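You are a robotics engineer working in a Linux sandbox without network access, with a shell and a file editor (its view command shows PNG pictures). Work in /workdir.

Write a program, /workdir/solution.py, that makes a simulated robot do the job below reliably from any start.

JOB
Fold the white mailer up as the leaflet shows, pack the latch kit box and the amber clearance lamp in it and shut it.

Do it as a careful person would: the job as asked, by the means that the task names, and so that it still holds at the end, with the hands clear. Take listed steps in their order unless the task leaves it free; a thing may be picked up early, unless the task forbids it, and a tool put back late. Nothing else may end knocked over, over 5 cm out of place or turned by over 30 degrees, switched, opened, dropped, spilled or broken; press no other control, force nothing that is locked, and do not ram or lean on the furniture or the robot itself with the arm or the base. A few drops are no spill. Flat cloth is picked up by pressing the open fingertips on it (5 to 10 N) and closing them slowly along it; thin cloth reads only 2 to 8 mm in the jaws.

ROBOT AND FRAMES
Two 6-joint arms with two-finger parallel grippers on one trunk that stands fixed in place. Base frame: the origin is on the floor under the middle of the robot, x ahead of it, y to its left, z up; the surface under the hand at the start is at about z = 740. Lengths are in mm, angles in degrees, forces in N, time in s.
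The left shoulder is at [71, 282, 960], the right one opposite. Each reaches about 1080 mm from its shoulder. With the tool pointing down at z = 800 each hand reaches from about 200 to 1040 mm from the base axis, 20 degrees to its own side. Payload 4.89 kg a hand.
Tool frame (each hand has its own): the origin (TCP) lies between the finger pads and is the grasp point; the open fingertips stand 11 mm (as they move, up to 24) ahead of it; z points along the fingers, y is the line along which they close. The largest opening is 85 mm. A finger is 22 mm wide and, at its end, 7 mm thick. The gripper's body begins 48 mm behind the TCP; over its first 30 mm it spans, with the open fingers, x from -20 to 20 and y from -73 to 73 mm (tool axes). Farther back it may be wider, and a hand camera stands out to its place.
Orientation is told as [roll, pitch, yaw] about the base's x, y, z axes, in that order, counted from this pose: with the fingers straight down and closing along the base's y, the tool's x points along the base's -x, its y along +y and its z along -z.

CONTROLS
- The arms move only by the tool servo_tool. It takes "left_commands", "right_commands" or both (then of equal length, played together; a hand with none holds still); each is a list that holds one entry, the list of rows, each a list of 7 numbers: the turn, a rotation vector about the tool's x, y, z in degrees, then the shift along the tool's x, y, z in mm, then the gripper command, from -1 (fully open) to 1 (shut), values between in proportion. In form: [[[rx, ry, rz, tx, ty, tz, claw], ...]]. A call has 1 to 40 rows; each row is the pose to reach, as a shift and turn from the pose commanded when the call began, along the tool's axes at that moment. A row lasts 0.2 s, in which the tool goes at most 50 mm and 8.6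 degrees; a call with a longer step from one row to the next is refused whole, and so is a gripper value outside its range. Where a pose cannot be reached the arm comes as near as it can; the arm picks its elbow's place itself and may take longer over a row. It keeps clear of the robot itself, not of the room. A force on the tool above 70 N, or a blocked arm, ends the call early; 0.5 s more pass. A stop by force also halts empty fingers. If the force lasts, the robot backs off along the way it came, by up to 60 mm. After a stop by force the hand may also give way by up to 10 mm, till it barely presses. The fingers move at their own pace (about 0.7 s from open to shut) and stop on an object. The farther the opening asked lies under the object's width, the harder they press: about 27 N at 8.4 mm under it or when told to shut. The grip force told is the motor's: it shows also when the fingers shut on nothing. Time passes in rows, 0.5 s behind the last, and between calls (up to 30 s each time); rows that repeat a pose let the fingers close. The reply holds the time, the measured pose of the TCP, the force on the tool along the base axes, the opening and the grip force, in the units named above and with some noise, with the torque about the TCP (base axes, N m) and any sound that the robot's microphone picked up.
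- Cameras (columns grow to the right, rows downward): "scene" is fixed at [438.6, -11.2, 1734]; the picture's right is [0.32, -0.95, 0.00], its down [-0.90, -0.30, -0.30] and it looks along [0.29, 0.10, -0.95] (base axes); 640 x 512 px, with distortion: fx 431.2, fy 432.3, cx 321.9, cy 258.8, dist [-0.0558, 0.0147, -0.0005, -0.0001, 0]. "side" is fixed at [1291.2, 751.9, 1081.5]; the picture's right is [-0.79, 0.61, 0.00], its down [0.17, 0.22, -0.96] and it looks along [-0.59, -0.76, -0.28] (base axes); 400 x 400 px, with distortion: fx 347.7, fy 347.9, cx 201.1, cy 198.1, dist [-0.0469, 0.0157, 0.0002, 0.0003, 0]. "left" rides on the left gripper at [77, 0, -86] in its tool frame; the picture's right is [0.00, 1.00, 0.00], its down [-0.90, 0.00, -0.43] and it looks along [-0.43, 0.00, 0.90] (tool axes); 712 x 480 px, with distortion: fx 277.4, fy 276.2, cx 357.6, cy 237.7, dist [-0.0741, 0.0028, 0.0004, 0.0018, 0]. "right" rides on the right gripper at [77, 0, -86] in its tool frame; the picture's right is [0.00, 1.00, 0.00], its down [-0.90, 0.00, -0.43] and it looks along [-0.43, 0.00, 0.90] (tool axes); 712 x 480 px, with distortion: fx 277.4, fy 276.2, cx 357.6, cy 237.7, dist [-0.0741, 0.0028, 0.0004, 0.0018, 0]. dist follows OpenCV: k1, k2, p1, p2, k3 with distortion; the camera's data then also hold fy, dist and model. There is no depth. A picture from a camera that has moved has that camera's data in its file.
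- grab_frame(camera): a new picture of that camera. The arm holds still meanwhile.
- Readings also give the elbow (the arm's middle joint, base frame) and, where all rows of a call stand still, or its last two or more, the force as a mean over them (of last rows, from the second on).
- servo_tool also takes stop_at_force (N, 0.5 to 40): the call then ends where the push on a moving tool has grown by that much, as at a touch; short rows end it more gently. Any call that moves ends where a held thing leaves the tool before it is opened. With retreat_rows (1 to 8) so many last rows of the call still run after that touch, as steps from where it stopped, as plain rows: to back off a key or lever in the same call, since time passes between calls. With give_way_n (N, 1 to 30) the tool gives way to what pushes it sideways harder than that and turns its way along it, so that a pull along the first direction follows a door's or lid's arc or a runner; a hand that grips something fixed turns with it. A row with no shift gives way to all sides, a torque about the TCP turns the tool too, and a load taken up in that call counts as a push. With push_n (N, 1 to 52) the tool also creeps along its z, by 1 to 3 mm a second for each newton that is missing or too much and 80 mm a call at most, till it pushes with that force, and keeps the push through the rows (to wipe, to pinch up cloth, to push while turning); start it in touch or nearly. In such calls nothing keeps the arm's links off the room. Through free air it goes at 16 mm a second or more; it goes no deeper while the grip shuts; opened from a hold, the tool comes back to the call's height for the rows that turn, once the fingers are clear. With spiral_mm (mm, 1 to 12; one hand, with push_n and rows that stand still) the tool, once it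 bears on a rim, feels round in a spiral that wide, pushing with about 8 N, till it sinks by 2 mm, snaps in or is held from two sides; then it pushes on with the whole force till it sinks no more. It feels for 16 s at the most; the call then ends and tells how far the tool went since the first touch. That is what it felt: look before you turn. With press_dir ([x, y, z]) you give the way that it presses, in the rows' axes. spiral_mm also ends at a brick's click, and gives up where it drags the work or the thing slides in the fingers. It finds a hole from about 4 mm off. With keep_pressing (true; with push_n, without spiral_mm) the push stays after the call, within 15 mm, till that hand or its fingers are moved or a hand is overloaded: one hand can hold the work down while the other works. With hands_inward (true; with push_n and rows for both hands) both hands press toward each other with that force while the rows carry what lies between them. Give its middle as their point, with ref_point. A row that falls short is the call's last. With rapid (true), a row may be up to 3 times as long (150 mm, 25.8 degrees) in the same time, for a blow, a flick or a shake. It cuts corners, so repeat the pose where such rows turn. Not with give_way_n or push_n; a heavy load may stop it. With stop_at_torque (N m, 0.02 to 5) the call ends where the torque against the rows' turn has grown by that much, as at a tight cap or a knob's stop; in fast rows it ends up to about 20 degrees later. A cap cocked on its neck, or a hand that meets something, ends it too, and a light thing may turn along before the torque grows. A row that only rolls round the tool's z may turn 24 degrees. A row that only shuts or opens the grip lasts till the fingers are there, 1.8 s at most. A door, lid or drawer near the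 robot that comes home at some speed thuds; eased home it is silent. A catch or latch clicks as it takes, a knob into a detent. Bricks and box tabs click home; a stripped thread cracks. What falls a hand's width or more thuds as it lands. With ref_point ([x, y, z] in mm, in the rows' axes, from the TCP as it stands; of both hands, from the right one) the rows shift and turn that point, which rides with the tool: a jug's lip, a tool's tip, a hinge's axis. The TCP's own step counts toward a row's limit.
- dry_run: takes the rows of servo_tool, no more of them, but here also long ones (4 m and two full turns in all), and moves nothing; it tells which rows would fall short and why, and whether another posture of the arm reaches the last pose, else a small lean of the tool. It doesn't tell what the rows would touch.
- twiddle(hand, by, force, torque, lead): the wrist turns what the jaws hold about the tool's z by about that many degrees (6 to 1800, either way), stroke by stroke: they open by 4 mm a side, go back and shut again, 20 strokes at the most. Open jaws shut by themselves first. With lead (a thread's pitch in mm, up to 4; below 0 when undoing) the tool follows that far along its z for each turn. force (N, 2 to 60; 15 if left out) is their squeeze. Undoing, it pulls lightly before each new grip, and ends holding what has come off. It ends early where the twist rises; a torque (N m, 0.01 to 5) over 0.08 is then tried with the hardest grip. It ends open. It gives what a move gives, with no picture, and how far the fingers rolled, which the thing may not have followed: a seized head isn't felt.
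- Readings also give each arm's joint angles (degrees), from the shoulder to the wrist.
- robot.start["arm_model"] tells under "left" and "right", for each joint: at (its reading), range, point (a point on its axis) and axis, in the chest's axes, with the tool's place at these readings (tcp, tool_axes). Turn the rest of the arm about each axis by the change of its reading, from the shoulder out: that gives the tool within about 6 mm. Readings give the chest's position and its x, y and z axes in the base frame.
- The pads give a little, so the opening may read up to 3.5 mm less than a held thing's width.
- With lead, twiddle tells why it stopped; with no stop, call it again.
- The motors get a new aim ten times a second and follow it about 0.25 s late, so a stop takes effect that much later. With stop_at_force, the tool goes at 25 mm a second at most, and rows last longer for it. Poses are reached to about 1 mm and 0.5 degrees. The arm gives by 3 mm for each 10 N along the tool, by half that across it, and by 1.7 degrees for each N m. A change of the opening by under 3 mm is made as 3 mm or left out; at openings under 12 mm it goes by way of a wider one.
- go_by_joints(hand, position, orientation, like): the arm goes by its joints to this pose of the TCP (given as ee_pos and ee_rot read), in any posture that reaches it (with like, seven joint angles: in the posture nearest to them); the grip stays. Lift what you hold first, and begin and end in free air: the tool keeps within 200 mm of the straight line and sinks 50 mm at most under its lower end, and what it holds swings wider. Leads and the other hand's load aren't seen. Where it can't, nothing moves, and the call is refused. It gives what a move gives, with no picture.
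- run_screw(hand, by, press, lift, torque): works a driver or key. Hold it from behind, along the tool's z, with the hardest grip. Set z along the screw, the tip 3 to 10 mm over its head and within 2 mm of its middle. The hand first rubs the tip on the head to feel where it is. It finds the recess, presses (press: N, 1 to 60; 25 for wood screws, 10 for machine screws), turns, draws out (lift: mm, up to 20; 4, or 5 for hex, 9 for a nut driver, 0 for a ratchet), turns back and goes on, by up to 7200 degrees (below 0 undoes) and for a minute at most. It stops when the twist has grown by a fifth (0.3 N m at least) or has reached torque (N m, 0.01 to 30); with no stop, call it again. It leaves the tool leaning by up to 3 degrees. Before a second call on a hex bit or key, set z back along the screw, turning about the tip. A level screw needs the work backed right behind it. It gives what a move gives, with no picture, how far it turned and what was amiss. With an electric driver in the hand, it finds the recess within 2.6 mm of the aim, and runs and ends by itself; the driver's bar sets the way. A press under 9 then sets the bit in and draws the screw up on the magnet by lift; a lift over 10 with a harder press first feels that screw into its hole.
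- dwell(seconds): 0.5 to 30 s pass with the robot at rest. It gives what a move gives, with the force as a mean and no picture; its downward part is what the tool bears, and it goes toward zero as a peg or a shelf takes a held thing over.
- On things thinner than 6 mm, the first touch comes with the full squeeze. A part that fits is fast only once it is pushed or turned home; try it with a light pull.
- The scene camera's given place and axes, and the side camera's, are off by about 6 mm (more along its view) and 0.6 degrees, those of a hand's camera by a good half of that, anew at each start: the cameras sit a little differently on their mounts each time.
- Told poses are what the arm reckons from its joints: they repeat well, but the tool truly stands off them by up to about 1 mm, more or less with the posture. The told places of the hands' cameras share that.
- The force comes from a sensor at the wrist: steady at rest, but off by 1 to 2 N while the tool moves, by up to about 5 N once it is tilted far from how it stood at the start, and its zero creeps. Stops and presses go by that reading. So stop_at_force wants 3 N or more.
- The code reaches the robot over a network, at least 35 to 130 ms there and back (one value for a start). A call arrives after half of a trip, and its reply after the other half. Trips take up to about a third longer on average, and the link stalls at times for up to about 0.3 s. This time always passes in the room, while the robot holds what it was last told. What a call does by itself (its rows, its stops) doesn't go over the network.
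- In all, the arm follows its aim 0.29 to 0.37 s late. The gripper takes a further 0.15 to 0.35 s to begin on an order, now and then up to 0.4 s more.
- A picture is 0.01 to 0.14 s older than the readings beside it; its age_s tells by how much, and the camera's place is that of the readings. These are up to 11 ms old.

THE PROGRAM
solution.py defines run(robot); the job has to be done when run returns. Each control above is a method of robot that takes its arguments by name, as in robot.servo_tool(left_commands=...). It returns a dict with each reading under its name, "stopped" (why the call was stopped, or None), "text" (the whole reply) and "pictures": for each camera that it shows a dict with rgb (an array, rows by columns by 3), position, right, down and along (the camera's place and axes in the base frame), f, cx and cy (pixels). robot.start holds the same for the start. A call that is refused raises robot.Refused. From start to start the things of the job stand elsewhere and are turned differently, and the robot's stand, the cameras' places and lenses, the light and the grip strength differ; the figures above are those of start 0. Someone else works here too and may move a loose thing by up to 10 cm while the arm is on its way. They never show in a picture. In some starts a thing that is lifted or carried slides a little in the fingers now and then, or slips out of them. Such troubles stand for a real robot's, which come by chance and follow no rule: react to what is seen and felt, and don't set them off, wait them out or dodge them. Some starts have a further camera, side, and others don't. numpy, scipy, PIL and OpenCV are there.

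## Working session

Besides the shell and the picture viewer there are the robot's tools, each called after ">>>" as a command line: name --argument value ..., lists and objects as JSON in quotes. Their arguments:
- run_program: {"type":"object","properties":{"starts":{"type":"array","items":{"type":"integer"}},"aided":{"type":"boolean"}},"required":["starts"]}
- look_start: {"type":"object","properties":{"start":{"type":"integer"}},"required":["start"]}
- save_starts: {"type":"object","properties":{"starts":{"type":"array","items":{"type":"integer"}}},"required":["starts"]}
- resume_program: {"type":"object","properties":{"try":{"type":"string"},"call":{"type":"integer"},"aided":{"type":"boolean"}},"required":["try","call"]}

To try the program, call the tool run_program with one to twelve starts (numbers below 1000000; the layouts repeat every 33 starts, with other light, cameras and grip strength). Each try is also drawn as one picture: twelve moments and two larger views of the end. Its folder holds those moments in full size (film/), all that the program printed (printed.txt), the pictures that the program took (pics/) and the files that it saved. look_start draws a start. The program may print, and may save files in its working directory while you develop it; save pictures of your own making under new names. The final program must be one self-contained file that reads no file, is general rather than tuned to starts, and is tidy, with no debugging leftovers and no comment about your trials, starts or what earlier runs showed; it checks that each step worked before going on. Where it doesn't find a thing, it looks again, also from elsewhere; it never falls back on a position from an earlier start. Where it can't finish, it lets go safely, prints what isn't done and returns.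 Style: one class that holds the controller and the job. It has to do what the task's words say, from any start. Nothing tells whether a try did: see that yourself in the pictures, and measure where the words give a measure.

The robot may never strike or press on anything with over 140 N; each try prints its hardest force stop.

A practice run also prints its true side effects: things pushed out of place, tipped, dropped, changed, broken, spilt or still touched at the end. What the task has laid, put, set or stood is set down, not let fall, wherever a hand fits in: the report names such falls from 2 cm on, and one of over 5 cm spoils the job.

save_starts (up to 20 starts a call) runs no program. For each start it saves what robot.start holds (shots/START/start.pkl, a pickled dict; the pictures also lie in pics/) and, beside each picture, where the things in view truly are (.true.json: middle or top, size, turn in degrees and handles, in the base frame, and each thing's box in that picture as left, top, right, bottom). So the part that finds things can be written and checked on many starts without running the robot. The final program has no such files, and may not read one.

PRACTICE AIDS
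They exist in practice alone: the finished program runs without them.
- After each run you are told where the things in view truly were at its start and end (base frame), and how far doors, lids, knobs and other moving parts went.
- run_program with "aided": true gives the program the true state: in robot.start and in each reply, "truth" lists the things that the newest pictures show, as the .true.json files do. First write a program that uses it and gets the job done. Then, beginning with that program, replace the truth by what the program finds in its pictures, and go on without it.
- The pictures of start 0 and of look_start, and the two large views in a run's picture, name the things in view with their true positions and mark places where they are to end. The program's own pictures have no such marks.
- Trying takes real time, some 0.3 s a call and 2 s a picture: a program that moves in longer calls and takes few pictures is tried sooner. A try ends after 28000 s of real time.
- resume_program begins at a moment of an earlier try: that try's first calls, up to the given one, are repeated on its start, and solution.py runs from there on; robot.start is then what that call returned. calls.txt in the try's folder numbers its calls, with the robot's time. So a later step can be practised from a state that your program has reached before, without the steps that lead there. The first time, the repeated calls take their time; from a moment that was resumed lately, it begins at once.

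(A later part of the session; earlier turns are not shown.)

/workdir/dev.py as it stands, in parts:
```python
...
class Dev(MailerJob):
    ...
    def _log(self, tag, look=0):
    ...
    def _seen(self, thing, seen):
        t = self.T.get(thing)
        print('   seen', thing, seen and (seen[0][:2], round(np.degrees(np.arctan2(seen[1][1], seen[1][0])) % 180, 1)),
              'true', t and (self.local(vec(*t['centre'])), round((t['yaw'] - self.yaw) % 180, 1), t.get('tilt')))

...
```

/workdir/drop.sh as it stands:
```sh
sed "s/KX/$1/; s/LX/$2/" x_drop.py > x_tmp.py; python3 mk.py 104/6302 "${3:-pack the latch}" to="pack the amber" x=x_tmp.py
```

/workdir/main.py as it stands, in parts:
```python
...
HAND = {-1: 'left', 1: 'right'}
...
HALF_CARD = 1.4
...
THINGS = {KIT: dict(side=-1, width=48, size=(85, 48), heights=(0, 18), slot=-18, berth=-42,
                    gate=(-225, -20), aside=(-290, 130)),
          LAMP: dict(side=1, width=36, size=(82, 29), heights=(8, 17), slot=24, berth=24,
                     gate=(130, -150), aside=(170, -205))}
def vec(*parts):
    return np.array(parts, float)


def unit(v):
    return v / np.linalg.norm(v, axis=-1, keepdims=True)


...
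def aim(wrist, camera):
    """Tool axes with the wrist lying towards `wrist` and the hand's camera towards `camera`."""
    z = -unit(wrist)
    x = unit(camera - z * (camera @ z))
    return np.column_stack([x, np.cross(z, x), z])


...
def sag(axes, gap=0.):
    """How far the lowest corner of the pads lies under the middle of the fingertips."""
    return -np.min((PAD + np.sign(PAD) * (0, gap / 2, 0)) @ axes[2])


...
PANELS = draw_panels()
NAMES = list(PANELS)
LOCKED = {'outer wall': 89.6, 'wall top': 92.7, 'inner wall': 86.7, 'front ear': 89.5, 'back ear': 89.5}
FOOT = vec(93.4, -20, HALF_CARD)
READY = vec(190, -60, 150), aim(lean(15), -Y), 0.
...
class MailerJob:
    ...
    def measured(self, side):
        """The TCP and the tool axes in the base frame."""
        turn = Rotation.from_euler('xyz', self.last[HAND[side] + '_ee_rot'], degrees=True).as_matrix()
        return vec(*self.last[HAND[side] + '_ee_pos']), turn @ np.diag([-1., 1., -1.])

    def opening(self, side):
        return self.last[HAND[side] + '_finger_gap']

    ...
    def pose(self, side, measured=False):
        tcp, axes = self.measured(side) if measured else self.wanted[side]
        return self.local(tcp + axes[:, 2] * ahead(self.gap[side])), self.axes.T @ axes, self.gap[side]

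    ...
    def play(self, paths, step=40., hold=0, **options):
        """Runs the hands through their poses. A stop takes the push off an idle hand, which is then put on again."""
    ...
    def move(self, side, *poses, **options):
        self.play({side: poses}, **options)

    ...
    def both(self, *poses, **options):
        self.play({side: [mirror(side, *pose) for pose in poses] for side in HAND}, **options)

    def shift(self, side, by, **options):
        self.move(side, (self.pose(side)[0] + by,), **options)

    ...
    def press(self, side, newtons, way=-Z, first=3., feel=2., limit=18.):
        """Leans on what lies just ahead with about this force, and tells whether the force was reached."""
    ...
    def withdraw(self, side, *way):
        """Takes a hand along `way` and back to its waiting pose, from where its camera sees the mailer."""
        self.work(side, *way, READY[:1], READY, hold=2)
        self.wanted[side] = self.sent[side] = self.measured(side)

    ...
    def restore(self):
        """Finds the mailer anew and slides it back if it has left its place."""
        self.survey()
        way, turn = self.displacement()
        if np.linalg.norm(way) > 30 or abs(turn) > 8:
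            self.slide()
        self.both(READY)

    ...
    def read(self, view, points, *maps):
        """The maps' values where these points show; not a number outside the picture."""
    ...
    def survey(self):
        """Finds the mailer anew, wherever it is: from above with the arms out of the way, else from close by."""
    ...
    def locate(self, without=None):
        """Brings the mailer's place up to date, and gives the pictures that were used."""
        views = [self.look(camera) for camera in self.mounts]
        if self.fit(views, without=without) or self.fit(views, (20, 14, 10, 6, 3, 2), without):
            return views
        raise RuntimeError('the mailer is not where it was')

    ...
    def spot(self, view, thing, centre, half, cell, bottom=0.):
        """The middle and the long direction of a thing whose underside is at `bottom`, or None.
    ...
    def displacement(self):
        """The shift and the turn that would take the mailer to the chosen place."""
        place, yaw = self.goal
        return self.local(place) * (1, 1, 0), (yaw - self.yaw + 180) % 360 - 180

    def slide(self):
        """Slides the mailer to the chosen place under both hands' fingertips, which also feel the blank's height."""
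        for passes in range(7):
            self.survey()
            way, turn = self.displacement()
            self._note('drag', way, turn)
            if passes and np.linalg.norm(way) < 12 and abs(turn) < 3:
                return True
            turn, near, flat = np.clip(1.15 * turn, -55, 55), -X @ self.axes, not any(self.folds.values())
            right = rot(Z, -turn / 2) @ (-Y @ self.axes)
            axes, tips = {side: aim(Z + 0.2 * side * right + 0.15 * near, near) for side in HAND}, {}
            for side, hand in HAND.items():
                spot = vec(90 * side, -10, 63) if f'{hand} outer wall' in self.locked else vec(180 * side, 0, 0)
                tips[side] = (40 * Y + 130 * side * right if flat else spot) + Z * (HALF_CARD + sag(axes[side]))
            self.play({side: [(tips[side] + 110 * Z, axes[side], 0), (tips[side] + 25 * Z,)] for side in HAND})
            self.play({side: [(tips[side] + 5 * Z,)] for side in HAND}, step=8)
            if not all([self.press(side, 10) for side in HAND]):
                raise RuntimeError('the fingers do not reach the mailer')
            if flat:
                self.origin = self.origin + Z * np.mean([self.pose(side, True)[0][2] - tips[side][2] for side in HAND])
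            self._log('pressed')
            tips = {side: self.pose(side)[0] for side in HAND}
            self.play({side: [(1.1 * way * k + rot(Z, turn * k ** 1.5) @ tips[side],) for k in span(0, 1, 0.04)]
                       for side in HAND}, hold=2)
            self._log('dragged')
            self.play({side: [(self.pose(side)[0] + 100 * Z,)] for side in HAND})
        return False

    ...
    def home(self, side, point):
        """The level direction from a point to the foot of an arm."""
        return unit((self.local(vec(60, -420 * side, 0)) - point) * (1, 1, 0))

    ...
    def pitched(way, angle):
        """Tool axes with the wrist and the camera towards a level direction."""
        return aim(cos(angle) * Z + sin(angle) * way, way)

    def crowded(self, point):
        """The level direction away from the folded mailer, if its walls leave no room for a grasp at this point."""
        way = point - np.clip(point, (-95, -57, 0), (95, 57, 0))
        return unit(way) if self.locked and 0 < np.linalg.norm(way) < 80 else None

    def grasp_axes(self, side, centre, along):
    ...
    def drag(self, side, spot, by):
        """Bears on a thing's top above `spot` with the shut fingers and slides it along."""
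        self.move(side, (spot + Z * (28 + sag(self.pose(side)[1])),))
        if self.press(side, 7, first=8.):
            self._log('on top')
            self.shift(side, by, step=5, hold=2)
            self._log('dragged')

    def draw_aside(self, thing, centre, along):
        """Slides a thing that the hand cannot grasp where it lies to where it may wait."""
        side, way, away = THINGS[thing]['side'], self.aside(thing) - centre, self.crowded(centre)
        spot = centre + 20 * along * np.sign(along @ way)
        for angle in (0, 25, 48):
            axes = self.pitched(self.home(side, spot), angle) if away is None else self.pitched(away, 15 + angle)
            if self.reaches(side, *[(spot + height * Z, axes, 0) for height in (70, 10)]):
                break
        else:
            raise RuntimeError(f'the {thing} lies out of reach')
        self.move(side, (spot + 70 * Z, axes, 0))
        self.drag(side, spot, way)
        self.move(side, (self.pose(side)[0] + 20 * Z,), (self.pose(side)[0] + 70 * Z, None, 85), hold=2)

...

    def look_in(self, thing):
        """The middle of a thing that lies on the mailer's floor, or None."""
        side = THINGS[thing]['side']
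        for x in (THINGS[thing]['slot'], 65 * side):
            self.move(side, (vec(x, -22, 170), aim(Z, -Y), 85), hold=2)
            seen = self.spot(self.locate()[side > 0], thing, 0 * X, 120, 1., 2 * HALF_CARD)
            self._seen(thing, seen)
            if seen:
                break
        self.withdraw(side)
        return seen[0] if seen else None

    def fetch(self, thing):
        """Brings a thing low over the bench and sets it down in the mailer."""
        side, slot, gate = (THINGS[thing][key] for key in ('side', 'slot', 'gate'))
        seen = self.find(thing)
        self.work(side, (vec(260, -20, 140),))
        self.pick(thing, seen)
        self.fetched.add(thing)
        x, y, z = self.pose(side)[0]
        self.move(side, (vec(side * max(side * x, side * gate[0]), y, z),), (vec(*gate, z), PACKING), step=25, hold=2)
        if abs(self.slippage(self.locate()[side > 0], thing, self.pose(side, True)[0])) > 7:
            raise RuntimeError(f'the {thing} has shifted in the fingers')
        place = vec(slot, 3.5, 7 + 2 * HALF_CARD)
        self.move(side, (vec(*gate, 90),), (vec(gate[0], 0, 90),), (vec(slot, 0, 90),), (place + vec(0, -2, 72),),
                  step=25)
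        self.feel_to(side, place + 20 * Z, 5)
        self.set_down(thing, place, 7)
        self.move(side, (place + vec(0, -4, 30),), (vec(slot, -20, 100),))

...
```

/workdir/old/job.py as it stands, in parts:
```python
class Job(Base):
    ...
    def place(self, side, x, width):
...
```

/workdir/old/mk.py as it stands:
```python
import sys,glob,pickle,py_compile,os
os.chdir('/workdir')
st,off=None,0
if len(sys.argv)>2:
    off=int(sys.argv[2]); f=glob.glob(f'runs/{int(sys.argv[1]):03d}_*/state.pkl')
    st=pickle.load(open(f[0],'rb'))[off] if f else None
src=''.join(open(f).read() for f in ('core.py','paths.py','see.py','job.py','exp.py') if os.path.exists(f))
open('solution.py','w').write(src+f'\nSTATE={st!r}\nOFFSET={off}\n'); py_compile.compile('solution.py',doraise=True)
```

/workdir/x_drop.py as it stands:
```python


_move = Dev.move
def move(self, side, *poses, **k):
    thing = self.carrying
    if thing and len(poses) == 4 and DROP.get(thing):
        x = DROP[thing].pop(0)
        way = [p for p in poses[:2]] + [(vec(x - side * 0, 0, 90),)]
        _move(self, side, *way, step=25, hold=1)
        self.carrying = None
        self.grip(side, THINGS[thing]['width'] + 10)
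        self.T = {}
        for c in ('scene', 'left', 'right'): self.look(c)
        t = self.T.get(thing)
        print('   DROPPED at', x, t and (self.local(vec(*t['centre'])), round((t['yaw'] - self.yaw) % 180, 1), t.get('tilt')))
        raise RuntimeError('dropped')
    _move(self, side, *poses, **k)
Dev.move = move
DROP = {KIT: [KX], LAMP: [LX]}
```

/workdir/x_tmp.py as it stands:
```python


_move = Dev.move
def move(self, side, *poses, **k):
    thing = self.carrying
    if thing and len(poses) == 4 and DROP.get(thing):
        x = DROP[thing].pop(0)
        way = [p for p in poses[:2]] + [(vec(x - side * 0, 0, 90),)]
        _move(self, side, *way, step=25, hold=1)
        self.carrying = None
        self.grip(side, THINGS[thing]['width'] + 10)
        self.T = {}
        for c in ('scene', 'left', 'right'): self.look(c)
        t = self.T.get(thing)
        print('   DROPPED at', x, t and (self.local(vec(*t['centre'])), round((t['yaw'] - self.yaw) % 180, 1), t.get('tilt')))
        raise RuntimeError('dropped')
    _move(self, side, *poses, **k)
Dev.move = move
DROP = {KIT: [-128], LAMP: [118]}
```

>>> resume_program --try "104_start6302" --call 401 --aided true

```text
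start 6302: the program ran to its end; ended at 1162 s after 311 calls; force stops 3, the hardest at 70 N; side effects: none; picture: runs/105_start6302/film.png
truly, at the start (base frame, mm): white mailer middle [727.0, 160.0, 741.0], turned -120.0 degrees; latch kit box middle [988.0, 311.0, 749.0], turned -121.0 degrees; white mailer inside top [731.0, 158.0, 743.0], turned -120.0 degrees; amber clearance lamp middle [503.0, -124.0, 749.0], turned -121.0 degrees; white mailer right inner wall middle [629.0, -7.0, 741.0], turned to 0.0 degrees (shut 90.0, open 0.0); white mailer right wall top middle [647.0, 22.0, 741.0], turned to 0.0 degrees (shut 90.0, open 0.0); white mailer right outer wall middle [664.0, 52.0, 741.0], turned to -0.0 degrees (shut 90.0, open 0.0); white mailer front wall middle [654.0, 203.0, 741.0], turned to 0.0 degrees (shut 90.0, open 0.0); white mailer right back ear middle [742.0, 19.0, 741.0], turned to 0.0 degrees (shut 90.0, open 0.0); white mailer left front ear middle [712.0, 301.0, 741.0], turned to -0.0 degrees (shut 90.0, open 0.0); white mailer right front ear middle [597.0, 104.0, 741.0], turned to -0.0 degrees (shut 90.0, open 0.0); white mailer right lid wing middle [821.0, -16.0, 741.0], turned to 0.0 degrees (shut 90.0, open 0.0); brown bullet plug middle [656.0, -372.0, 746.0], turned 45.0 degrees; brown bullet plug middle [634.0, -395.0, 746.0], turned 45.0 degrees; white mailer left outer wall middle [790.0, 268.0, 741.0], turned to -0.0 degrees (shut 90.0, open 0.0); green bullet plug middle [617.0, -411.0, 746.0], turned 45.0 degrees
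truly, at the end (base frame, mm): white mailer middle [669.0, 9.0, 741.0], turned -109.0 degrees; latch kit box middle [685.0, 47.0, 752.0], turned 162.0 degrees; white mailer inside top [672.0, 7.0, 743.0], turned -109.0 degrees; amber clearance lamp middle [665.0, -15.0, 752.0], turned 161.0 degrees; white mailer right lid wing middle [692.0, -111.0, 857.0], turned to 0.8 degrees (shut 90.0, open 0.0); white mailer left lid wing middle [762.0, 87.0, 857.0], turned to 0.8 degrees (shut 90.0, open 0.0); white mailer left wall top middle [698.0, 94.0, 804.0], turned to 92.9 degrees (shut 90.0, open 0.0); white mailer right wall top middle [639.0, -76.0, 804.0], turned to 91.1 degrees (shut 90.0, open 0.0); white mailer left front ear middle [670.0, 104.0, 772.0], turned to 89.5 degrees (shut 90.0, open 0.0); white mailer right front ear middle [610.0, -66.0, 772.0], turned to 89.5 degrees (shut 90.0, open 0.0); white mailer left outer wall middle [700.0, 97.0, 773.0], turned to 89.6 degrees (shut 90.0, open 0.0); white mailer right outer wall middle [638.0, -79.0, 773.0], turned to 89.6 degrees (shut 90.0, open 0.0); white mailer right inner wall middle [640.0, -73.0, 773.0], turned to 88.3 degrees (shut 90.0, open 0.0); white mailer left inner wall middle [697.0, 90.0, 773.0], turned to 86.4 degrees (shut 90.0, open 0.0); white mailer right back ear middle [667.0, -86.0, 772.0], turned to 89.5 degrees (shut 90.0, open 0.0); white mailer left back ear middle [727.0, 84.0, 772.0], turned to 89.5 degrees (shut 90.0, open 0.0)
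truly, parts that move: white mailer right inner wall turns from 90 (shut) to 0 (open) degrees: 0 at the start, 0 to 110.1 on the way, 88.3 at the end; white mailer right wall top turns from 90 (shut) to 0 (open) degrees: 0 at the start, 0 to 98.3 on the way, 91.1 at the end; white mailer right outer wall turns from 90 (shut) to 0 (open) degrees: -0 at the start, -0 to 90.4 on the way, 89.6 at the end; white mailer front wall turns from 90 (shut) to 0 (open) degrees: 0 at the start, 0 to 150.4 on the way, 89.5 at the end; white mailer right back ear turns from 90 (shut) to 0 (open) degrees: 0 at the start, -49 to 146.1 on the way, 89.5 at the end; white mailer left front ear turns from 90 (shut) to 0 (open) degrees: -0 at the start, -35.4 to 147.4 on the way, 89.5 at the end; white mailer right front ear turns from 90 (shut) to 0 (open) degrees: -0 at the start, -35.4 to 145 on the way, 89.5 at the end; white mailer right lid wing turns from 90 (shut) to 0 (open) degrees: 0 at the start, 0 to 1.5 on the way, 0.8 at the end
Trouble: dropped
  FAILED pack ('latch kit box',)
Trouble: dropped
  FAILED pack ('amber clearance lamp',)
Trouble: stopped in row 5 (left hand): the force on the tool passed its limit at 70 N (the readings are from a
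  FAILED pack ('amber clearance lamp',)
Trouble: stopped in row 7 (left hand): the force on the tool passed its limit at 70 N (the readings are from a
  FAILED pack ('amber clearance lamp',)
Trouble: stopped in row 6 (left hand): the force on the tool passed its limit at 70 N (the
```

```bash
cd /workdir && cat > dl.sh <<'EOF'
grep -v "   search\|   at \|held thing left\|   held\|   fit" $(ls -d runs/$1*)/dev.txt | sed -E 's/np.float64|array//g; s/ +/ /g; s/amber clearance //; s/latch //' | cut -c1-150
EOF
sh dl.sh 105
```

```text
== pack the kit box #401 t=741
 seen kit box (([-377. , 233.2]), (164.1)) true (([-377.6, 233.4, 8.7]), (163.8), 0)
 grip l [-376.5 233.3 5.6] F[ 0.9 -0.5 3. ] g48.0 
 overhang 42
 DROPPED at -128 (([-127.5, 2.3, 8.7]), (90.7), 0)
Trouble: dropped
 trouble l [-127.6 -0.1 90. ] F[ 0.9 -0.5 1.8] g58.3 
 FAILED pack ('kit box',)
 seen kit box None true (([-127.7, 2.4, 8.7]), (90.7), 0)
 seen kit box None true (([-127.7, 2.2, 8.7]), (90.7), 0)
 on top l [-128.1 21.6 19.8] F[ 1. -1.8 7. ] g0.0 
 dragged l [-288.2 144.6 20.3] F[ 2.2 -1.5 6.7] g0.0 
 seen kit box (([-285.6, 125.4]), (91.4)) true (([-286.2, 124.9, 8.7]), (92.7), 0)
 seen kit box (([-285.8, 124.7]), (92.9)) true (([-286.2, 124.9, 8.7]), (92.7), 0)
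 grip l [-285.4 124.7 6.1] F[0.7 0.3 1.7] g48.0 
 overhang 43
 down l [-17.4 3.6 9.1] F[0.9 0.1 1.7] g48.0 
 seen kit box (([-17. , 5.5]), (90.0)) true (([-16.7, 4.4, 11.7]), (90.8), 0)
 on top l [-17.6 4.9 24. ] F[ 0. -2.7 9.4] g0.0 r [ 95.1 -13.4 63.1] F[ 3.1 -1.7 23.3] g51.6 
 dragged l [-42.3 4. 24.1] F[5.5 0. 8. ] g0.0 r [ 94.9 -13.4 63.3] F[ 3.1 -1.5 23.2] g51.6 
 seen kit box (([-40.5, 5. ]), (90.0)) true (([-40.4, 3.4, 11.7]), (91.7), 0)
== pack the lamp #512 t=896
 seen lamp (([ 174.2, -214.1]), (146.9)) true (([ 174.5, -213.4, 8.7]), (147.7), 0)
 grip r [ 174.8 -214.9 7.3] F[-0.7 -0.1 0.3] g36.0 
 overhang 41
 DROPPED at 118 (([117.6, -5.7, 8.7]), (93.7), 0)
Trouble: dropped
 trouble r [118.6 -0.6 89.9] F[-1.1 -0.2 0.2] g45.6 
 FAILED pack ('lamp',)
 seen lamp None true (([117.1, -5.4, 8.7]), (93.7), 0)
 seen lamp (([112.5, -7. ]), (90.0)) true (([116.9, -5.4, 8.7]), (93.6), 0)
 on top l [-94.6 -14.2 62.9] F[-0.8 -2.1 21.8] g51.1 r [112.4 -6.8 29.7] F[-0.3 -0.5 7.6] g0.0 
 !! stopped in row 5 (left hand): the force on the tool passed its limit at 70 N (the readings are from after the stop); the commanded pose is now the
Trouble: stopped in row 5 (left hand): the force on the tool passed its limit at 70 N (the readings are from after the stop); the commanded pose is no
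 trouble l [-99.9 -12.4 64.9] F[-0.6 -0.5 5.3] g49.9 r [102.8 -3.8 30.2] F[-0. 0.1 0.8] g0.0 
 FAILED pack ('lamp',)
 seen lamp None true (([119.8, -4.5, 8.7]), (94.6), 0)
 seen lamp (([113. , -6.5]), (90.0)) true (([120.3, -4.5, 8.7]), (94.6), 0)
 on top l [-97.1 -13.8 60.6] F[-3.6 -0.4 21.5] g51.1 r [112.2 -6.6 29.8] F[-1. -0.5 7.4] g0.0 
 !! stopped in row 7 (left hand): the force on the tool passed its limit at 70 N (the readings are from after the stop); the commanded pose is now the
Trouble: stopped in row 7 (left hand): the force on the tool passed its limit at 70 N (the readings are from after the stop); the commanded pose is no
 trouble l [-104.6 -12.8 64. ] F[-0.6 -0.9 7.7] g49.9 r [98.3 -3.2 30.2] F[-1.4 -0.3 -0.4] g0.0 
 FAILED pack ('lamp',)
 seen lamp None true (([120.9, -1. , 8.7]), (96.4), 0)
 seen lamp (([113. , -2.5]), (90.0)) true (([121. , -0.9, 8.7]), (96.4), 0)
 on top l [-95.6 -13.5 62.4] F[-0.7 -1.5 22.3] g51.6 r [112.3 -2.1 29.1] F[ 0.6 -3. 8.3] g0.0 
 !! stopped in row 6 (left hand): the force on the tool passed its limit at 70 N (the readings are from after the stop); the commanded pose is now the
Trouble: stopped in row 6 (left hand): the force on the tool passed its limit at 70 N (the readings are from after the stop); the commanded pose is no
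 trouble l [-100.4 -11.3 65.1] F[-1.8 -1.3 6.1] g49.2 r [101.5 0.4 30.5] F[ 1.1 -1. 1.4] g0.0 
 FAILED pack ('lamp',)
 seen lamp None true (([123.9, 1.1, 8.7]), (97.2), 0)
 seen lamp None true (([124.4, 1.3, 8.7]), (97.3), 0)
 on top r [126.8 -20.4 21. ] F[ 0.1 -1.8 7.3] g0.0 
 dragged r [ 186.8 -222.6 20.8] F[0.3 2. 7.2] g0.0 
 seen lamp (([ 184.6, -201.6]), (97.1)) true (([ 184.7, -201.1, 8.7]), (97.3), 0)
 seen lamp (([ 184.6, -201.1]), (97.1)) true (([ 184.7, -201.1, 8.7]), (97.3), 0)
 grip r [ 183.9 -200.8 6.7] F[-0.8 -0.2 0.4] g36.0 
 overhang 42
 down r [22.9 4.2 9.9] F[-0.9 -0.4 0.5] g36.0 
 seen lamp (([23.5, 4.5]), (90.0)) true (([23.4, 4.2, 11.7]), (90.2), 0)
The mailer is folded, packed and shut.
== END #712 t=1162
```

```bash
cd /workdir && python3 - <<'EOF'
s=open('main.py').read()
old=s[s.index("    def look_in("):s.index("    def fetch(")]
new='''    def look_in(self, thing):
        """The middle of a thing that lies on the mailer's floor, or None."""
        side, at = THINGS[thing]['side'], None
        for x in (THINGS[thing]['slot'], 65 * side):
            self.move(side, (vec(x, -22, 170), aim(Z, -Y), 85), hold=2)
            seen = self.spot(self.locate()[side > 0], thing, 0 * X, 120, 1., 2 * HALF_CARD)
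            self._seen(thing, seen)
            if seen and (np.abs(seen[0]) < (80, 45, 1)).all():
                at = seen[0]
                break
        self.withdraw(side)
        return at

'''
s=s.replace(old,new)
s=s.replace("self.shift(side, by, step=5, hold=2)","self.shift(side, by, step=5, hold=2, stop_at_force=18)")
open('main.py','w').write(s)
EOF
sh drop.sh -93 93
```

```text
resume 104_start6302 401 pack the latch kit box
```

>>> resume_program --try "104_start6302" --call 401 --aided true

```text
start 6302: the program ran to its end; ended at 974 s after 189 calls; force stops 5, the hardest at 75 N; side effects: ml box left roll is still touched; ml box left dust is still touched; ml kit was dropped, not set down; latch kit box was let fall 5 cm into its place; picture: runs/106_start6302/film.png
truly, at the start (base frame, mm): white mailer middle [727.0, 160.0, 741.0], turned -120.0 degrees; latch kit box middle [988.0, 311.0, 749.0], turned -121.0 degrees; white mailer inside top [731.0, 158.0, 743.0], turned -120.0 degrees; amber clearance lamp middle [503.0, -124.0, 749.0], turned -121.0 degrees; white mailer right inner wall middle [629.0, -7.0, 741.0], turned to 0.0 degrees (shut 90.0, open 0.0); white mailer right wall top middle [647.0, 22.0, 741.0], turned to 0.0 degrees (shut 90.0, open 0.0); white mailer right outer wall middle [664.0, 52.0, 741.0], turned to -0.0 degrees (shut 90.0, open 0.0); white mailer front wall middle [654.0, 203.0, 741.0], turned to 0.0 degrees (shut 90.0, open 0.0); white mailer right back ear middle [742.0, 19.0, 741.0], turned to 0.0 degrees (shut 90.0, open 0.0); white mailer left front ear middle [712.0, 301.0, 741.0], turned to -0.0 degrees (shut 90.0, open 0.0); white mailer right front ear middle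 [597.0, 104.0, 741.0], turned to -0.0 degrees (shut 90.0, open 0.0); white mailer right lid wing middle [821.0, -16.0, 741.0], turned to 0.0 degrees (shut 90.0, open 0.0); brown bullet plug middle [656.0, -372.0, 746.0], turned 45.0 degrees; brown bullet plug middle [634.0, -395.0, 746.0], turned 45.0 degrees; white mailer left outer wall middle [790.0, 268.0, 741.0], turned to -0.0 degrees (shut 90.0, open 0.0); green bullet plug middle [617.0, -411.0, 746.0], turned 45.0 degrees
truly, at the end (base frame, mm): white mailer middle [669.0, 5.0, 742.0], turned -112.0 degrees; latch kit box middle [695.0, 113.0, 764.0], turned 167.0 degrees; white mailer inside top [673.0, 3.0, 743.0], turned -112.0 degrees; amber clearance lamp middle [413.0, -107.0, 749.0], turned -138.0 degrees; white mailer left wall top middle [703.0, 89.0, 804.0], turned to 93.7 degrees (shut 90.0, open 0.0); white mailer left outer wall middle [704.0, 92.0, 773.0], turned to 89.6 degrees (shut 90.0, open 0.0); white mailer left inner wall middle [701.0, 85.0, 773.0], turned to 85.6 degrees (shut 90.0, open 0.0); white mailer left lid wing middle [770.0, 78.0, 856.0], turned to -1.6 degrees (shut 90.0, open 0.0); white mailer lid middle [730.0, -19.0, 856.0], turned to -10.8 degrees (shut 90.0, open 0.0); white mailer back wall middle [720.0, -15.0, 773.0], turned to 89.2 degrees (shut 90.0, open 0.0); white mailer front wall middle [619.0, 25.0, 773.0], turned to 89.5 degrees (shut 90.0, open 0.0); white mailer tuck flap middle [745.0, -25.0, 934.0], turned to -0.0 degrees (shut 90.0, open 0.0); white mailer right wall top middle [636.0, -79.0, 804.0], turned to 92.8 degrees (shut 90.0, open 0.0); white mailer right inner wall middle [638.0, -76.0, 773.0], turned to 86.5 degrees (shut 90.0, open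 0.0); white mailer right back ear middle [665.0, -90.0, 772.0], turned to 89.5 degrees (shut 90.0, open 0.0); white mailer right outer wall middle [635.0, -82.0, 773.0], turned to 89.6 degrees (shut 90.0, open 0.0)
truly, parts that move: white mailer right inner wall turns from 90 (shut) to 0 (open) degrees: 0 at the start, 0 to 86.5 on the way, 86.5 at the end; white mailer right wall top turns from 90 (shut) to 0 (open) degrees: 0 at the start, 0 to 92.9 on the way, 92.8 at the end; white mailer right outer wall turns from 90 (shut) to 0 (open) degrees: -0 at the start, -0 to 89.6 on the way, 89.6 at the end; white mailer front wall turns from 90 (shut) to 0 (open) degrees: 0 at the start, 0 to 89.5 on the way, 89.5 at the end; white mailer right back ear turns from 90 (shut) to 0 (open) degrees: 0 at the start, 0 to 89.5 on the way, 89.5 at the end; white mailer left front ear turns from 90 (shut) to 0 (open) degrees: -0 at the start, -0 to 89.5 on the way, 89.5 at the end; white mailer right front ear turns from 90 (shut) to 0 (open) degrees: -0 at the start, -0 to 89.5 on the way, 89.5 at the end; white mailer right lid wing turns from 90 (shut) to 0 (open) degrees: 0 at the start, 0 to 0.9 on the way, 0.9 at the end
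Trouble: dropped
  FAILED pack ('latch kit box',)
Trouble: stopped in row 4 (left hand): the force on the tool passed its limit at 74 N (the readings are from a
  FAILED pack ('latch kit box',)
Trouble: stopped in row 5 (left hand): the force on the tool passed its limit at 75 N (the readings are from a
  FAILED pack ('latch kit box',)
Trouble: stopped in row 5 (left hand): the force on the tool passed its limit at 75 N (the readings are from a
  FAILED pack ('latch kit box',)
Trouble: stopped i
```

```bash
cd /workdir && sh dl.sh 106
```

```text
== pack the kit box #401 t=741
 seen kit box (([-377. , 233.1]), (164.5)) true (([-377.6, 233.4, 8.7]), (163.8), 0)
 grip l [-377. 233.7 8. ] F[-1.2 -0.6 2.9] g48.0 
 overhang 46
 DROPPED at -93 (([-111.7, 1.2, 23.7]), (91.7), 90)
Trouble: dropped
 trouble l [-93.1 0.2 89.6] F[ 1. -0.2 1.3] g58.3 
 FAILED pack ('kit box',)
 seen kit box None true (([-112. , 1.2, 23.7]), (91.7), 90)
 seen kit box None true (([-112.1, 1.2, 23.7]), (91.7), 90)
 !! stopped in row 4 (left hand): the force on the tool passed its limit at 74 N (the readings are from after the stop); the commanded pose is now the
Trouble: stopped in row 4 (left hand): the force on the tool passed its limit at 74 N (the readings are from after the stop); the commanded pose is no
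 trouble l [-97.7 27.7 62.9] F[-0.1 -1.8 7.4] g0.0 r [ 439.7 -159.7 259.4] F[-1.2 -1.1 -0.1] g0.0 
 FAILED pack ('kit box',)
 seen kit box None true (([-111.6, -8.8, 23.7]), (95.3), 90)
 seen kit box None true (([-111.5, -8.7, 23.7]), (95.3), 90)
 !! stopped in row 5 (left hand): the force on the tool passed its limit at 75 N (the readings are from after the stop); the commanded pose is now the
Trouble: stopped in row 5 (left hand): the force on the tool passed its limit at 75 N (the readings are from after the stop); the commanded pose is no
 trouble l [-100.4 17.6 62.5] F[ 0.7 -1.8 7.8] g0.0 r [ 449. -133.4 259.9] F[-0.8 -0.6 -0.7] g0.0 
 FAILED pack ('kit box',)
 seen kit box None true (([-110.9, -12.2, 23.7]), (96.3), 90)
 seen kit box None true (([-110.8, -12.5, 23.7]), (96.4), 90)
 !! stopped in row 5 (left hand): the force on the tool passed its limit at 75 N (the readings are from after the stop); the commanded pose is now the
Trouble: stopped in row 5 (left hand): the force on the tool passed its limit at 75 N (the readings are from after the stop); the commanded pose is no
 trouble l [-99.8 15.6 62.9] F[-0.4 -1.2 7.2] g0.0 r [ 452.1 -127.2 259.1] F[ 0.3 -0.3 -1. ] g0.0 
 FAILED pack ('kit box',)
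 seen kit box None true (([-110.5, -14.7, 23.7]), (97.2), 90)
 seen kit box None true (([-110.4, -14.7, 23.7]), (97.2), 90)
 !! stopped in row 3 (left hand): the force on the tool passed its limit at 74 N (the readings are from after the stop); the commanded pose is now the
Trouble: stopped in row 3 (left hand): the force on the tool passed its limit at 74 N (the readings are from after the stop); the commanded pose is no
 trouble l [-100.3 12. 62.6] F[-0.7 -1.8 7.1] g0.0 r [ 454.2 -121.9 259.2] F[-0.1 -0.6 0.3] g0.0 
 FAILED pack ('kit box',)
 seen kit box None true (([-110.4, -13.2, 23.7]), (97.7), 90)
 seen kit box None true (([-110.4, -13.5, 23.7]), (97.7), 90)
 !! stopped in row 4 (left hand): the force on the tool passed its limit at 73 N (the readings are from after the stop); the commanded pose is now the
Trouble: stopped in row 4 (left hand): the force on the tool passed its limit at 73 N (the readings are from after the stop); the commanded pose is no
 trouble l [-100.2 14.7 62.7] F[-0.3 -2.9 8.2] g0.0 r [ 455. -114.8 259.9] F[-0.5 0. 0. ] g0.0 
 FAILED pack ('kit box',)
Not done: pack the kit box, pack the lamp
== END #590 t=974
```

```bash
cd /workdir && for f in runs/0[5-9]*/dev.txt runs/104*/dev.txt; do awk -v f=${f:5:14} '/^== /{step=$0} /^   grip /{g=$0} /^Trouble: .*(held thing left|shifted)/{t=$0; getline a; getline b; sub(/.*play:[0-9]* < move:[0-9]* < /,"",a); print f, substr(step,4,14), substr(t,10,18), substr(a,1,22), substr(g,9,22), substr(b,11,26)}' $f; done | tr -s ' '; grep -l "held thing left\|shifted" runs/07[5-9]*/printed.txt runs/06*/printed.txt | wc -l
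```

```text
061_start14/de pack the amber stopped in row 1 ( fetch:983 < pack:1001 r [ 176.9 -215.3 6. r [ 177.1 -215. 32.1] 
069_start1161/ pack the latch stopped in row 10 lay_down:999 < fetch:1 l [-442. 313.4 14. l [-290.5 129.7 39.5] 
071_start1127/ away (250, -27 stopped in row 3 ( shift:259 < pick:987 < r [ 266.5 -252.2 3. r [ 266.8 -252.5 27.9] 
072_start1127/ away (270, -20 stopped in row 3 ( shift:259 < pick:987 < l [-407.6 -332.8 260. l [-407.6 -332.7 260.2] 
075_start2091/ lay the lamp a stopped in row 3 ( shift:259 < pick:1020 l [ 142.3 -404.4 259. l [ 142.3 -404.4 259.9] 
076_start2264/ lay the lamp a stopped in row 3 ( shift:259 < pick:1027 l [ 340.2 -328.4 259. l [ 340.2 -328.4 259.6] 
104_start6129/ pack the latch stopped in row 6 ( fetch:1073 < pack:1089 l [-397.4 253.2 6. l [-344. 168.7 31.6] 
104_start6129/ pack the latch stopped in row 15 fetch:1073 < pack:1089 l [-376.7 224. 7. l [-225.1 -20.7 31.7] 
104_start6164/ pack the latch the latch kit box at fetch:1075 < pac l [-285.3 123.1 8. l [-226.1 -19.6 32.5] 
104_start6232/ lay the lamp a stopped in row 5 ( clear_lamp:686 < safel l [ -66.2 -408.2 260. l [ -66.3 -408.1 259.9] 
104_start6232/ pack the amber stopped in row 9 ( fetch:1073 < pack:1089 r [ 167.2 -221.5 6. r [ 132.1 -153.9 32.3] 
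104_start6268/ pack the amber stopped in row 11 fetch:1077 < pack:1089 r [ 169.8 -218.8 6. r [109.2 0.5 90.3] F[ 
9
```

```bash
cd /workdir && python3 - <<'EOF'
s=open('main.py').read()
s=s.replace('''        self.move(side, (spot + Z * (28 + sag(self.pose(side)[1])),))
        if self.press(side, 7, first=8.):
''','''        self.move(side, (spot + Z * (28 + sag(self.pose(side)[1])),), step=5, stop_at_force=4)
        if self.press(side, 7, first=2. if self.last['stopped'] else 8.):
''')
s=s.replace('''        """The level direction away from the folded mailer, if its walls leave no room for a grasp at this point."""
        way = point - np.clip(point, (-95, -57, 0), (95, 57, 0))
        return unit(way) if self.locked and 0 < np.linalg.norm(way) < 80 else None
''','''        """The way from the folded mailer's walls to a point, if they leave no room for a grasp there."""
        way = point - np.clip(point, (-85, -47, 0), (85, 47, 0))
        return way if self.locked and 0 < np.linalg.norm(way) < 90 else None
''')
s=s.replace('''        spot = centre + 20 * along * np.sign(along @ way)
        for angle in (0, 25, 48):
            axes = self.pitched(self.home(side, spot), angle) if away is None else self.pitched(away, 15 + angle)
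''','''        spot = centre + 20 * along * np.sign(along @ way)
        towards, angles = self.home(side, spot), (0, 25, 48)
        if away is not None:
            towards, angles = unit(away), (15, 30)
            spot += towards * max(29 - np.linalg.norm(away), 0)
        for angle in angles:
            axes = self.pitched(towards, angle)
''')
s=s.replace("self.move(side, (spot + 70 * Z, axes, 0))\n        self.drag","self.move(side, (spot + 80 * Z, axes, 0))\n        self.drag")
open('main.py','w').write(s)
EOF
cat > x_slide.py <<'EOF'


def run(robot):
    import sys
    sys.stdout, real = open('dev.txt', 'w', buffering=1), sys.stdout
    j = Dev(robot)
    j.wanted = {s: j.measured(s) for s in HAND}; j.sent = dict(j.wanted); j.gap = {s: min(85., j.opening(s)) for s in HAND}
    for x, N, way in ((90, 10, vec(12, 0, 0)), (84, 10, vec(12, 0, 0)), (84, 10, vec(0, -12, 0)), (84, 20, vec(12, 0, 0))):
        j.survey(); j.both(READY); j.locate()
        o = j.origin.copy()
        axes = {s: aim(Z + 0.2 * s * X - 0.15 * Y, -Y) for s in HAND}
        tips = {s: vec(x * s, -10, 63) + Z * (HALF_CARD + sag(axes[s])) for s in HAND}
        j.play({s: [(tips[s] + 110 * Z, axes[s], 0), (tips[s] + 25 * Z,)] for s in HAND})
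        j.play({s: [(tips[s] + 5 * Z,)] for s in HAND}, step=8)
        print(x, N, [j.press(s, N) for s in HAND]); j._log('pressed')
        for k in range(3):
            j.play({s: [(j.pose(s)[0] + way / 3,)] for s in HAND}, step=2, hold=2); j._log('  ')
        j.play({s: [(j.pose(s)[0] + 100 * Z,)] for s in HAND})
        j.both(READY)
        try: j.locate()
        except RuntimeError: j.survey()
        print('moved', (j.origin - o) @ j.axes)
    sys.stdout = real
EOF
python3 mk.py 104/6268 "pack the amber" x=x_slide.py
```

```text
resume 104_start6268 454 pack the amber clearance lamp
```

>>> resume_program --try "104_start6268" --call 513 --aided true

```text
start 6268: the program ran to its end; ended at 1057 s after 124 calls; force stops 0; side effects: none; picture: runs/107_start6268/film.png
truly, at the start (base frame, mm): white mailer middle [706.0, 163.0, 741.0], turned -117.0 degrees; latch kit box middle [968.0, 301.0, 749.0], turned -153.0 degrees; white mailer inside top [710.0, 161.0, 743.0], turned -117.0 degrees; amber clearance lamp middle [507.0, -128.0, 749.0], turned -153.0 degrees; white mailer left front ear middle [682.0, 303.0, 741.0], turned to -0.0 degrees (shut 90.0, open 0.0); white mailer front wall middle [630.0, 202.0, 741.0], turned to -0.0 degrees (shut 90.0, open 0.0); white mailer left outer wall middle [762.0, 275.0, 741.0], turned to -0.0 degrees (shut 90.0, open 0.0); white mailer left wall top middle [778.0, 306.0, 741.0], turned to 0.0 degrees (shut 90.0, open 0.0); white mailer left inner wall middle [794.0, 336.0, 741.0], turned to 0.0 degrees (shut 90.0, open 0.0); white mailer right inner wall middle [618.0, -10.0, 741.0], turned to 0.0 degrees (shut 90.0, open 0.0); white mailer right wall top middle [634.0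, 21.0, 741.0], turned to 0.0 degrees (shut 90.0, open 0.0); white mailer right front ear middle [580.0, 100.0, 741.0], turned to -0.0 degrees (shut 90.0, open 0.0); white mailer right outer wall middle [649.0, 52.0, 741.0], turned to -0.0 degrees (shut 90.0, open 0.0); white mailer left back ear middle [832.0, 227.0, 741.0], turned to 0.0 degrees (shut 90.0, open 0.0); white mailer right back ear middle [730.0, 24.0, 741.0], turned to 0.0 degrees (shut 90.0, open 0.0); white mailer back wall middle [782.0, 125.0, 741.0], turned to -0.0 degrees (shut 90.0, open 0.0)
truly, at the end (base frame, mm): white mailer middle [678.0, 25.0, 741.0], turned -107.0 degrees; latch kit box middle [657.0, -32.0, 752.0], turned 163.0 degrees; white mailer inside top [682.0, 24.0, 743.0], turned -107.0 degrees; amber clearance lamp middle [489.0, -95.0, 749.0], turned 166.0 degrees; white mailer right lid wing middle [706.0, -93.0, 857.0], turned to 0.8 degrees (shut 90.0, open 0.0); white mailer right wall top middle [651.0, -61.0, 804.0], turned to 93.1 degrees (shut 90.0, open 0.0); white mailer left lid wing middle [768.0, 108.0, 857.0], turned to 1.0 degrees (shut 90.0, open 0.0); white mailer left wall top middle [704.0, 111.0, 804.0], turned to 94.0 degrees (shut 90.0, open 0.0); white mailer right front ear middle [622.0, -52.0, 772.0], turned to 89.5 degrees (shut 90.0, open 0.0); white mailer right outer wall middle [650.0, -64.0, 773.0], turned to 89.6 degrees (shut 90.0, open 0.0); white mailer left front ear middle [675.0, 120.0, 772.0], turned to 89.5 degrees (shut 90.0, open 0.0); white mailer right inner wall middle [652.0, -57.0, 773.0], turned to 86.2 degrees (shut 90.0, open 0.0); white mailer left outer wall middle [705.0, 115.0, 773.0], turned to 89.6 degrees (shut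 90.0, open 0.0); white mailer left inner wall middle [703.0, 108.0, 773.0], turned to 85.3 degrees (shut 90.0, open 0.0); white mailer right back ear middle [680.0, -70.0, 772.0], turned to 89.5 degrees (shut 90.0, open 0.0); white mailer left back ear middle [733.0, 102.0, 772.0], turned to 89.5 degrees (shut 90.0, open 0.0)
truly, parts that move: white mailer left front ear turns from 90 (shut) to 0 (open) degrees: -0 at the start, -35.3 to 146 on the way, 89.5 at the end; white mailer front wall turns from 90 (shut) to 0 (open) degrees: -0 at the start, -0 to 150.4 on the way, 89.8 at the end; white mailer left outer wall turns from 90 (shut) to 0 (open) degrees: -0 at the start, -0 to 90.4 on the way, 89.6 at the end; white mailer left wall top turns from 90 (shut) to 0 (open) degrees: 0 at the start, -0.7 to 98.6 on the way, 94 at the end; white mailer left inner wall turns from 90 (shut) to 0 (open) degrees: 0 at the start, 0 to 102.2 on the way, 85.3 at the end; white mailer right inner wall turns from 90 (shut) to 0 (open) degrees: 0 at the start, 0 to 105.6 on the way, 86.2 at the end; white mailer right wall top turns from 90 (shut) to 0 (open) degrees: 0 at the start, 0 to 99.1 on the way, 93.1 at the end; white mailer right front ear turns from 90 (shut) to 0 (open) degrees: -0 at the start, -35.3 to 146.2 on the way, 89.5 at the end
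```

```bash
cd /workdir && sh dl.sh 107
```

```text
90 10 [np.True_, np.True_]
 pressed l [-89.9 -9. 67.5] F[ 0.3 -2.5 9.2] g0.0 r [ 90.7 -10.2 66.8] F[ 1. -1.2 9.8] g0.0 
 l [-88.2 -8.6 67.6] F[-4.6 -2.4 8.8] g0.0 r [ 93. -10.5 66.9] F[-2.5 -1.2 8.2] g0.0 
 l [-84.4 -8.9 67.5] F[-3.6 -2.1 7.9] g0.0 r [ 98.3 -10.3 65.8] F[ 0.5 -0.6 4.8] g0.0 
 l [-78.4 -9.3 63.5] F[-0.1 -1.8 0.9] g0.0 r [101.9 -10.4 63.8] F[ 0.5 -1. 1.1] g0.0 
moved [-0.7 0.4 0. ]
84 10 [np.True_, np.True_]
 pressed l [-83.6 -8.8 66.5] F[ 0.6 -2.8 10.2] g0.0 r [ 83.5 -10.8 66.2] F[ 0.3 -1.5 10.7] g0.0 
 l [-79. -9.5 63.3] F[ 3.8 -1.3 3.6] g0.0 r [ 85. -10.9 65.9] F[-7. -1.4 10.9] g0.0 
 l [-75.5 -9.9 63.1] F[ 3.2 -1.7 4.3] g0.0 r [ 88.5 -10.5 65.9] F[-9.2 -1.3 10. ] g0.0 
 l [-71.3 -9.5 63.1] F[ 3.3 -2.1 4.3] g0.0 r [ 92.7 -10.3 66. ] F[-9.6 -0.9 9.6] g0.0 
moved [7.8 0.2 0. ]
84 10 [np.True_, np.True_]
 pressed l [-84. -9.6 66.5] F[ 0.8 -0.9 10. ] g0.0 r [ 83.6 -10.8 65.9] F[ 0.6 -1.4 9.6] g0.0 
 l [-84.2 -12.5 66.7] F[1.1 1. 8.2] g0.0 r [ 83.7 -13. 66.1] F[0.1 2.7 8.9] g0.0 
 l [-84.2 -16.8 66.8] F[0.8 1.9 9. ] g0.0 r [ 83.9 -17.9 66. ] F[0.7 1.6 9.2] g0.0 
 l [-84. -21.1 66.7] F[0.8 0.5 8.6] g0.0 r [ 83.6 -21.7 66.2] F[ 0.3 -0.4 8.3] g0.0 
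moved [-0.4 -6.6 0. ]
84 20 [np.True_, np.True_]
 pressed l [-83.2 -9.6 63.1] F[ 1. -2.9 17.4] g0.0 r [ 83.7 -11.3 66.5] F[ 2. -2.3 19.2] g0.0 
 l [-82.2 -9.5 62.9] F[-5. -3.8 17.3] g0.0 r [ 84.7 -11.1 66.6] F[-6.8 -5.4 17.8] g0.0 
 l [-78.5 -9. 62.9] F[-6.7 -2.9 17. ] g0.0 r [ 88.7 -10.4 66.9] F[-6.9 -2.2 17.2] g0.0 
 l [-75.1 -8.7 63. ] F[-7.3 -3.3 16.6] g0.0 r [92.8 -9.8 67.1] F[-6.7 -2.3 17.1] g0.0 
moved [5. 0.2 0. ]
```

```bash
cd /workdir && python3 - <<'EOF'
s=open('main.py').read()
s=s.replace('''        """Finds the mailer anew and slides it back if it has left its place."""
        self.survey()
        way, turn = self.displacement()
        if np.linalg.norm(way) > 30 or abs(turn) > 8:
            self.slide()
''','''        """Finds the mailer anew. If it has left its place, it is slid back as long as its side flaps lie flat."""
        self.survey()
        way, turn = self.displacement()
        if (np.linalg.norm(way) > 30 or abs(turn) > 8) and not any(self.folds[name] for name in SIDE_FLAPS):
            self.slide()
''')
s=s.replace('''            axes, tips = {side: aim(Z + 0.2 * side * right + 0.15 * near, near) for side in HAND}, {}
            for side, hand in HAND.items():
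                spot = vec(90 * side, -10, 63) if f'{hand} outer wall' in self.locked else vec(180 * side, 0, 0)
                tips[side] = (40 * Y + 130 * side * right if flat else spot) + Z * (HALF_CARD + sag(axes[side]))
''','''            axes = {side: aim(Z + 0.2 * side * right + 0.15 * near, near) for side in HAND}
            tips = {side: (40 * Y + 130 * side * right if flat else 180 * side * X) + Z * (HALF_CARD + sag(axes[side]))
                    for side in HAND}
''')
s=s.replace("LOCKED = {'outer wall'","SIDE_FLAPS = [name for name in PANELS if name.endswith('inner wall')]\nLOCKED = {'outer wall'")
open('main.py','w').write(s)
EOF
sh drop.sh -93 93
```

```text
resume 104_start6302 401 pack the latch kit box
```

>>> resume_program --try "104_start6302" --call 401 --aided true

```text
start 6302: the program ran to its end; ended at 1044 s after 257 calls; force stops 0; side effects: ml lamp was dropped, not set down; amber clearance lamp was let fall 6 cm into its place; picture: runs/108_start6302/film.png
truly, at the start (base frame, mm): white mailer middle [727.0, 160.0, 741.0], turned -120.0 degrees; latch kit box middle [988.0, 311.0, 749.0], turned -121.0 degrees; white mailer inside top [731.0, 158.0, 743.0], turned -120.0 degrees; amber clearance lamp middle [503.0, -124.0, 749.0], turned -121.0 degrees; white mailer right inner wall middle [629.0, -7.0, 741.0], turned to 0.0 degrees (shut 90.0, open 0.0); white mailer right wall top middle [647.0, 22.0, 741.0], turned to 0.0 degrees (shut 90.0, open 0.0); white mailer right outer wall middle [664.0, 52.0, 741.0], turned to -0.0 degrees (shut 90.0, open 0.0); white mailer front wall middle [654.0, 203.0, 741.0], turned to 0.0 degrees (shut 90.0, open 0.0); white mailer right back ear middle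 [742.0, 19.0, 741.0], turned to 0.0 degrees (shut 90.0, open 0.0); white mailer left front ear middle [712.0, 301.0, 741.0], turned to -0.0 degrees (shut 90.0, open 0.0); white mailer right front ear middle [597.0, 104.0, 741.0], turned to -0.0 degrees (shut 90.0, open 0.0); white mailer right lid wing middle [821.0, -16.0, 741.0], turned to 0.0 degrees (shut 90.0, open 0.0); brown bullet plug middle [656.0, -372.0, 746.0], turned 45.0 degrees; brown bullet plug middle [634.0, -395.0, 746.0], turned 45.0 degrees; white mailer left outer wall middle [790.0, 268.0, 741.0], turned to -0.0 degrees (shut 90.0, open 0.0); green bullet plug middle [617.0, -411.0, 746.0], turned 45.0 degrees
truly, at the end (base frame, mm): white mailer middle [669.0, 7.0, 741.0], turned -104.0 degrees; latch kit box middle [682.0, 46.0, 752.0], turned 166.0 degrees; white mailer inside top [673.0, 6.0, 743.0], turned -104.0 degrees; amber clearance lamp middle [635.0, -126.0, 749.0], turned 166.0 degrees; green bullet plug middle [595.0, -434.0, 746.0], turned 45.0 degrees; green bullet plug middle [617.0, -411.0, 746.0], turned 45.0 degrees; brown bullet plug middle [634.0, -395.0, 746.0], turned 45.0 degrees; brown bullet plug middle [656.0, -372.0, 746.0], turned 45.0 degrees; green test lead middle [696.0, -512.0, 742.0]; white mailer right lid wing middle [704.0, -110.0, 857.0], turned to 0.9 degrees (shut 90.0, open 0.0); white mailer right wall top middle [647.0, -80.0, 804.0], turned to 92.8 degrees (shut 90.0, open 0.0); brown test lead middle [734.0, -473.0, 742.0]
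truly, parts that move: white mailer right inner wall turns from 90 (shut) to 0 (open) degrees: 0 at the start, 0 to 86.5 on the way, 86.5 at the end; white mailer right wall top turns from 90 (shut) to 0 (open) degrees: 0 at the start, 0 to 92.9 on the way, 92.8 at the end; white mailer right outer wall turns from 90 (shut) to 0 (open) degrees: -0 at the start, -0 to 90.4 on the way, 89.6 at the end; white mailer front wall turns from 90 (shut) to 0 (open) degrees: 0 at the start, 0 to 89.5 on the way, 89.5 at the end; white mailer right back ear turns from 90 (shut) to 0 (open) degrees: 0 at the start, 0 to 90 on the way, 89.5 at the end; white mailer left front ear turns from 90 (shut) to 0 (open) degrees: -0 at the start, -0 to 89.5 on the way, 89.5 at the end; white mailer right front ear turns from 90 (shut) to 0 (open) degrees: -0 at the start, -0 to 89.5 on the way, 89.5 at the end; white mailer right lid wing turns from 90 (shut) to 0 (open) degrees: 0 at the start, 0 to 0.9 on the way, 0.9 at the end
Trouble: dropped
  FAILED pack ('latch kit box',)
Trouble: dropped
  FAILED pack ('amber clearance lamp',)
Trouble: the amber clearance lamp is not to be seen
  FAILED pack ('amber clearance lamp',)
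Trouble: the amber clearance lamp is not to be seen
  FAILED pack ('amber clearance lamp',)
Trouble: the amber clearance lamp is not to be seen
  FAILED pack ('amber clearance lamp',)
Trouble: the amber clearance lamp is not to be seen
  FAILED pack ('amber clearance lamp',)
Trouble: the amber cleara
```

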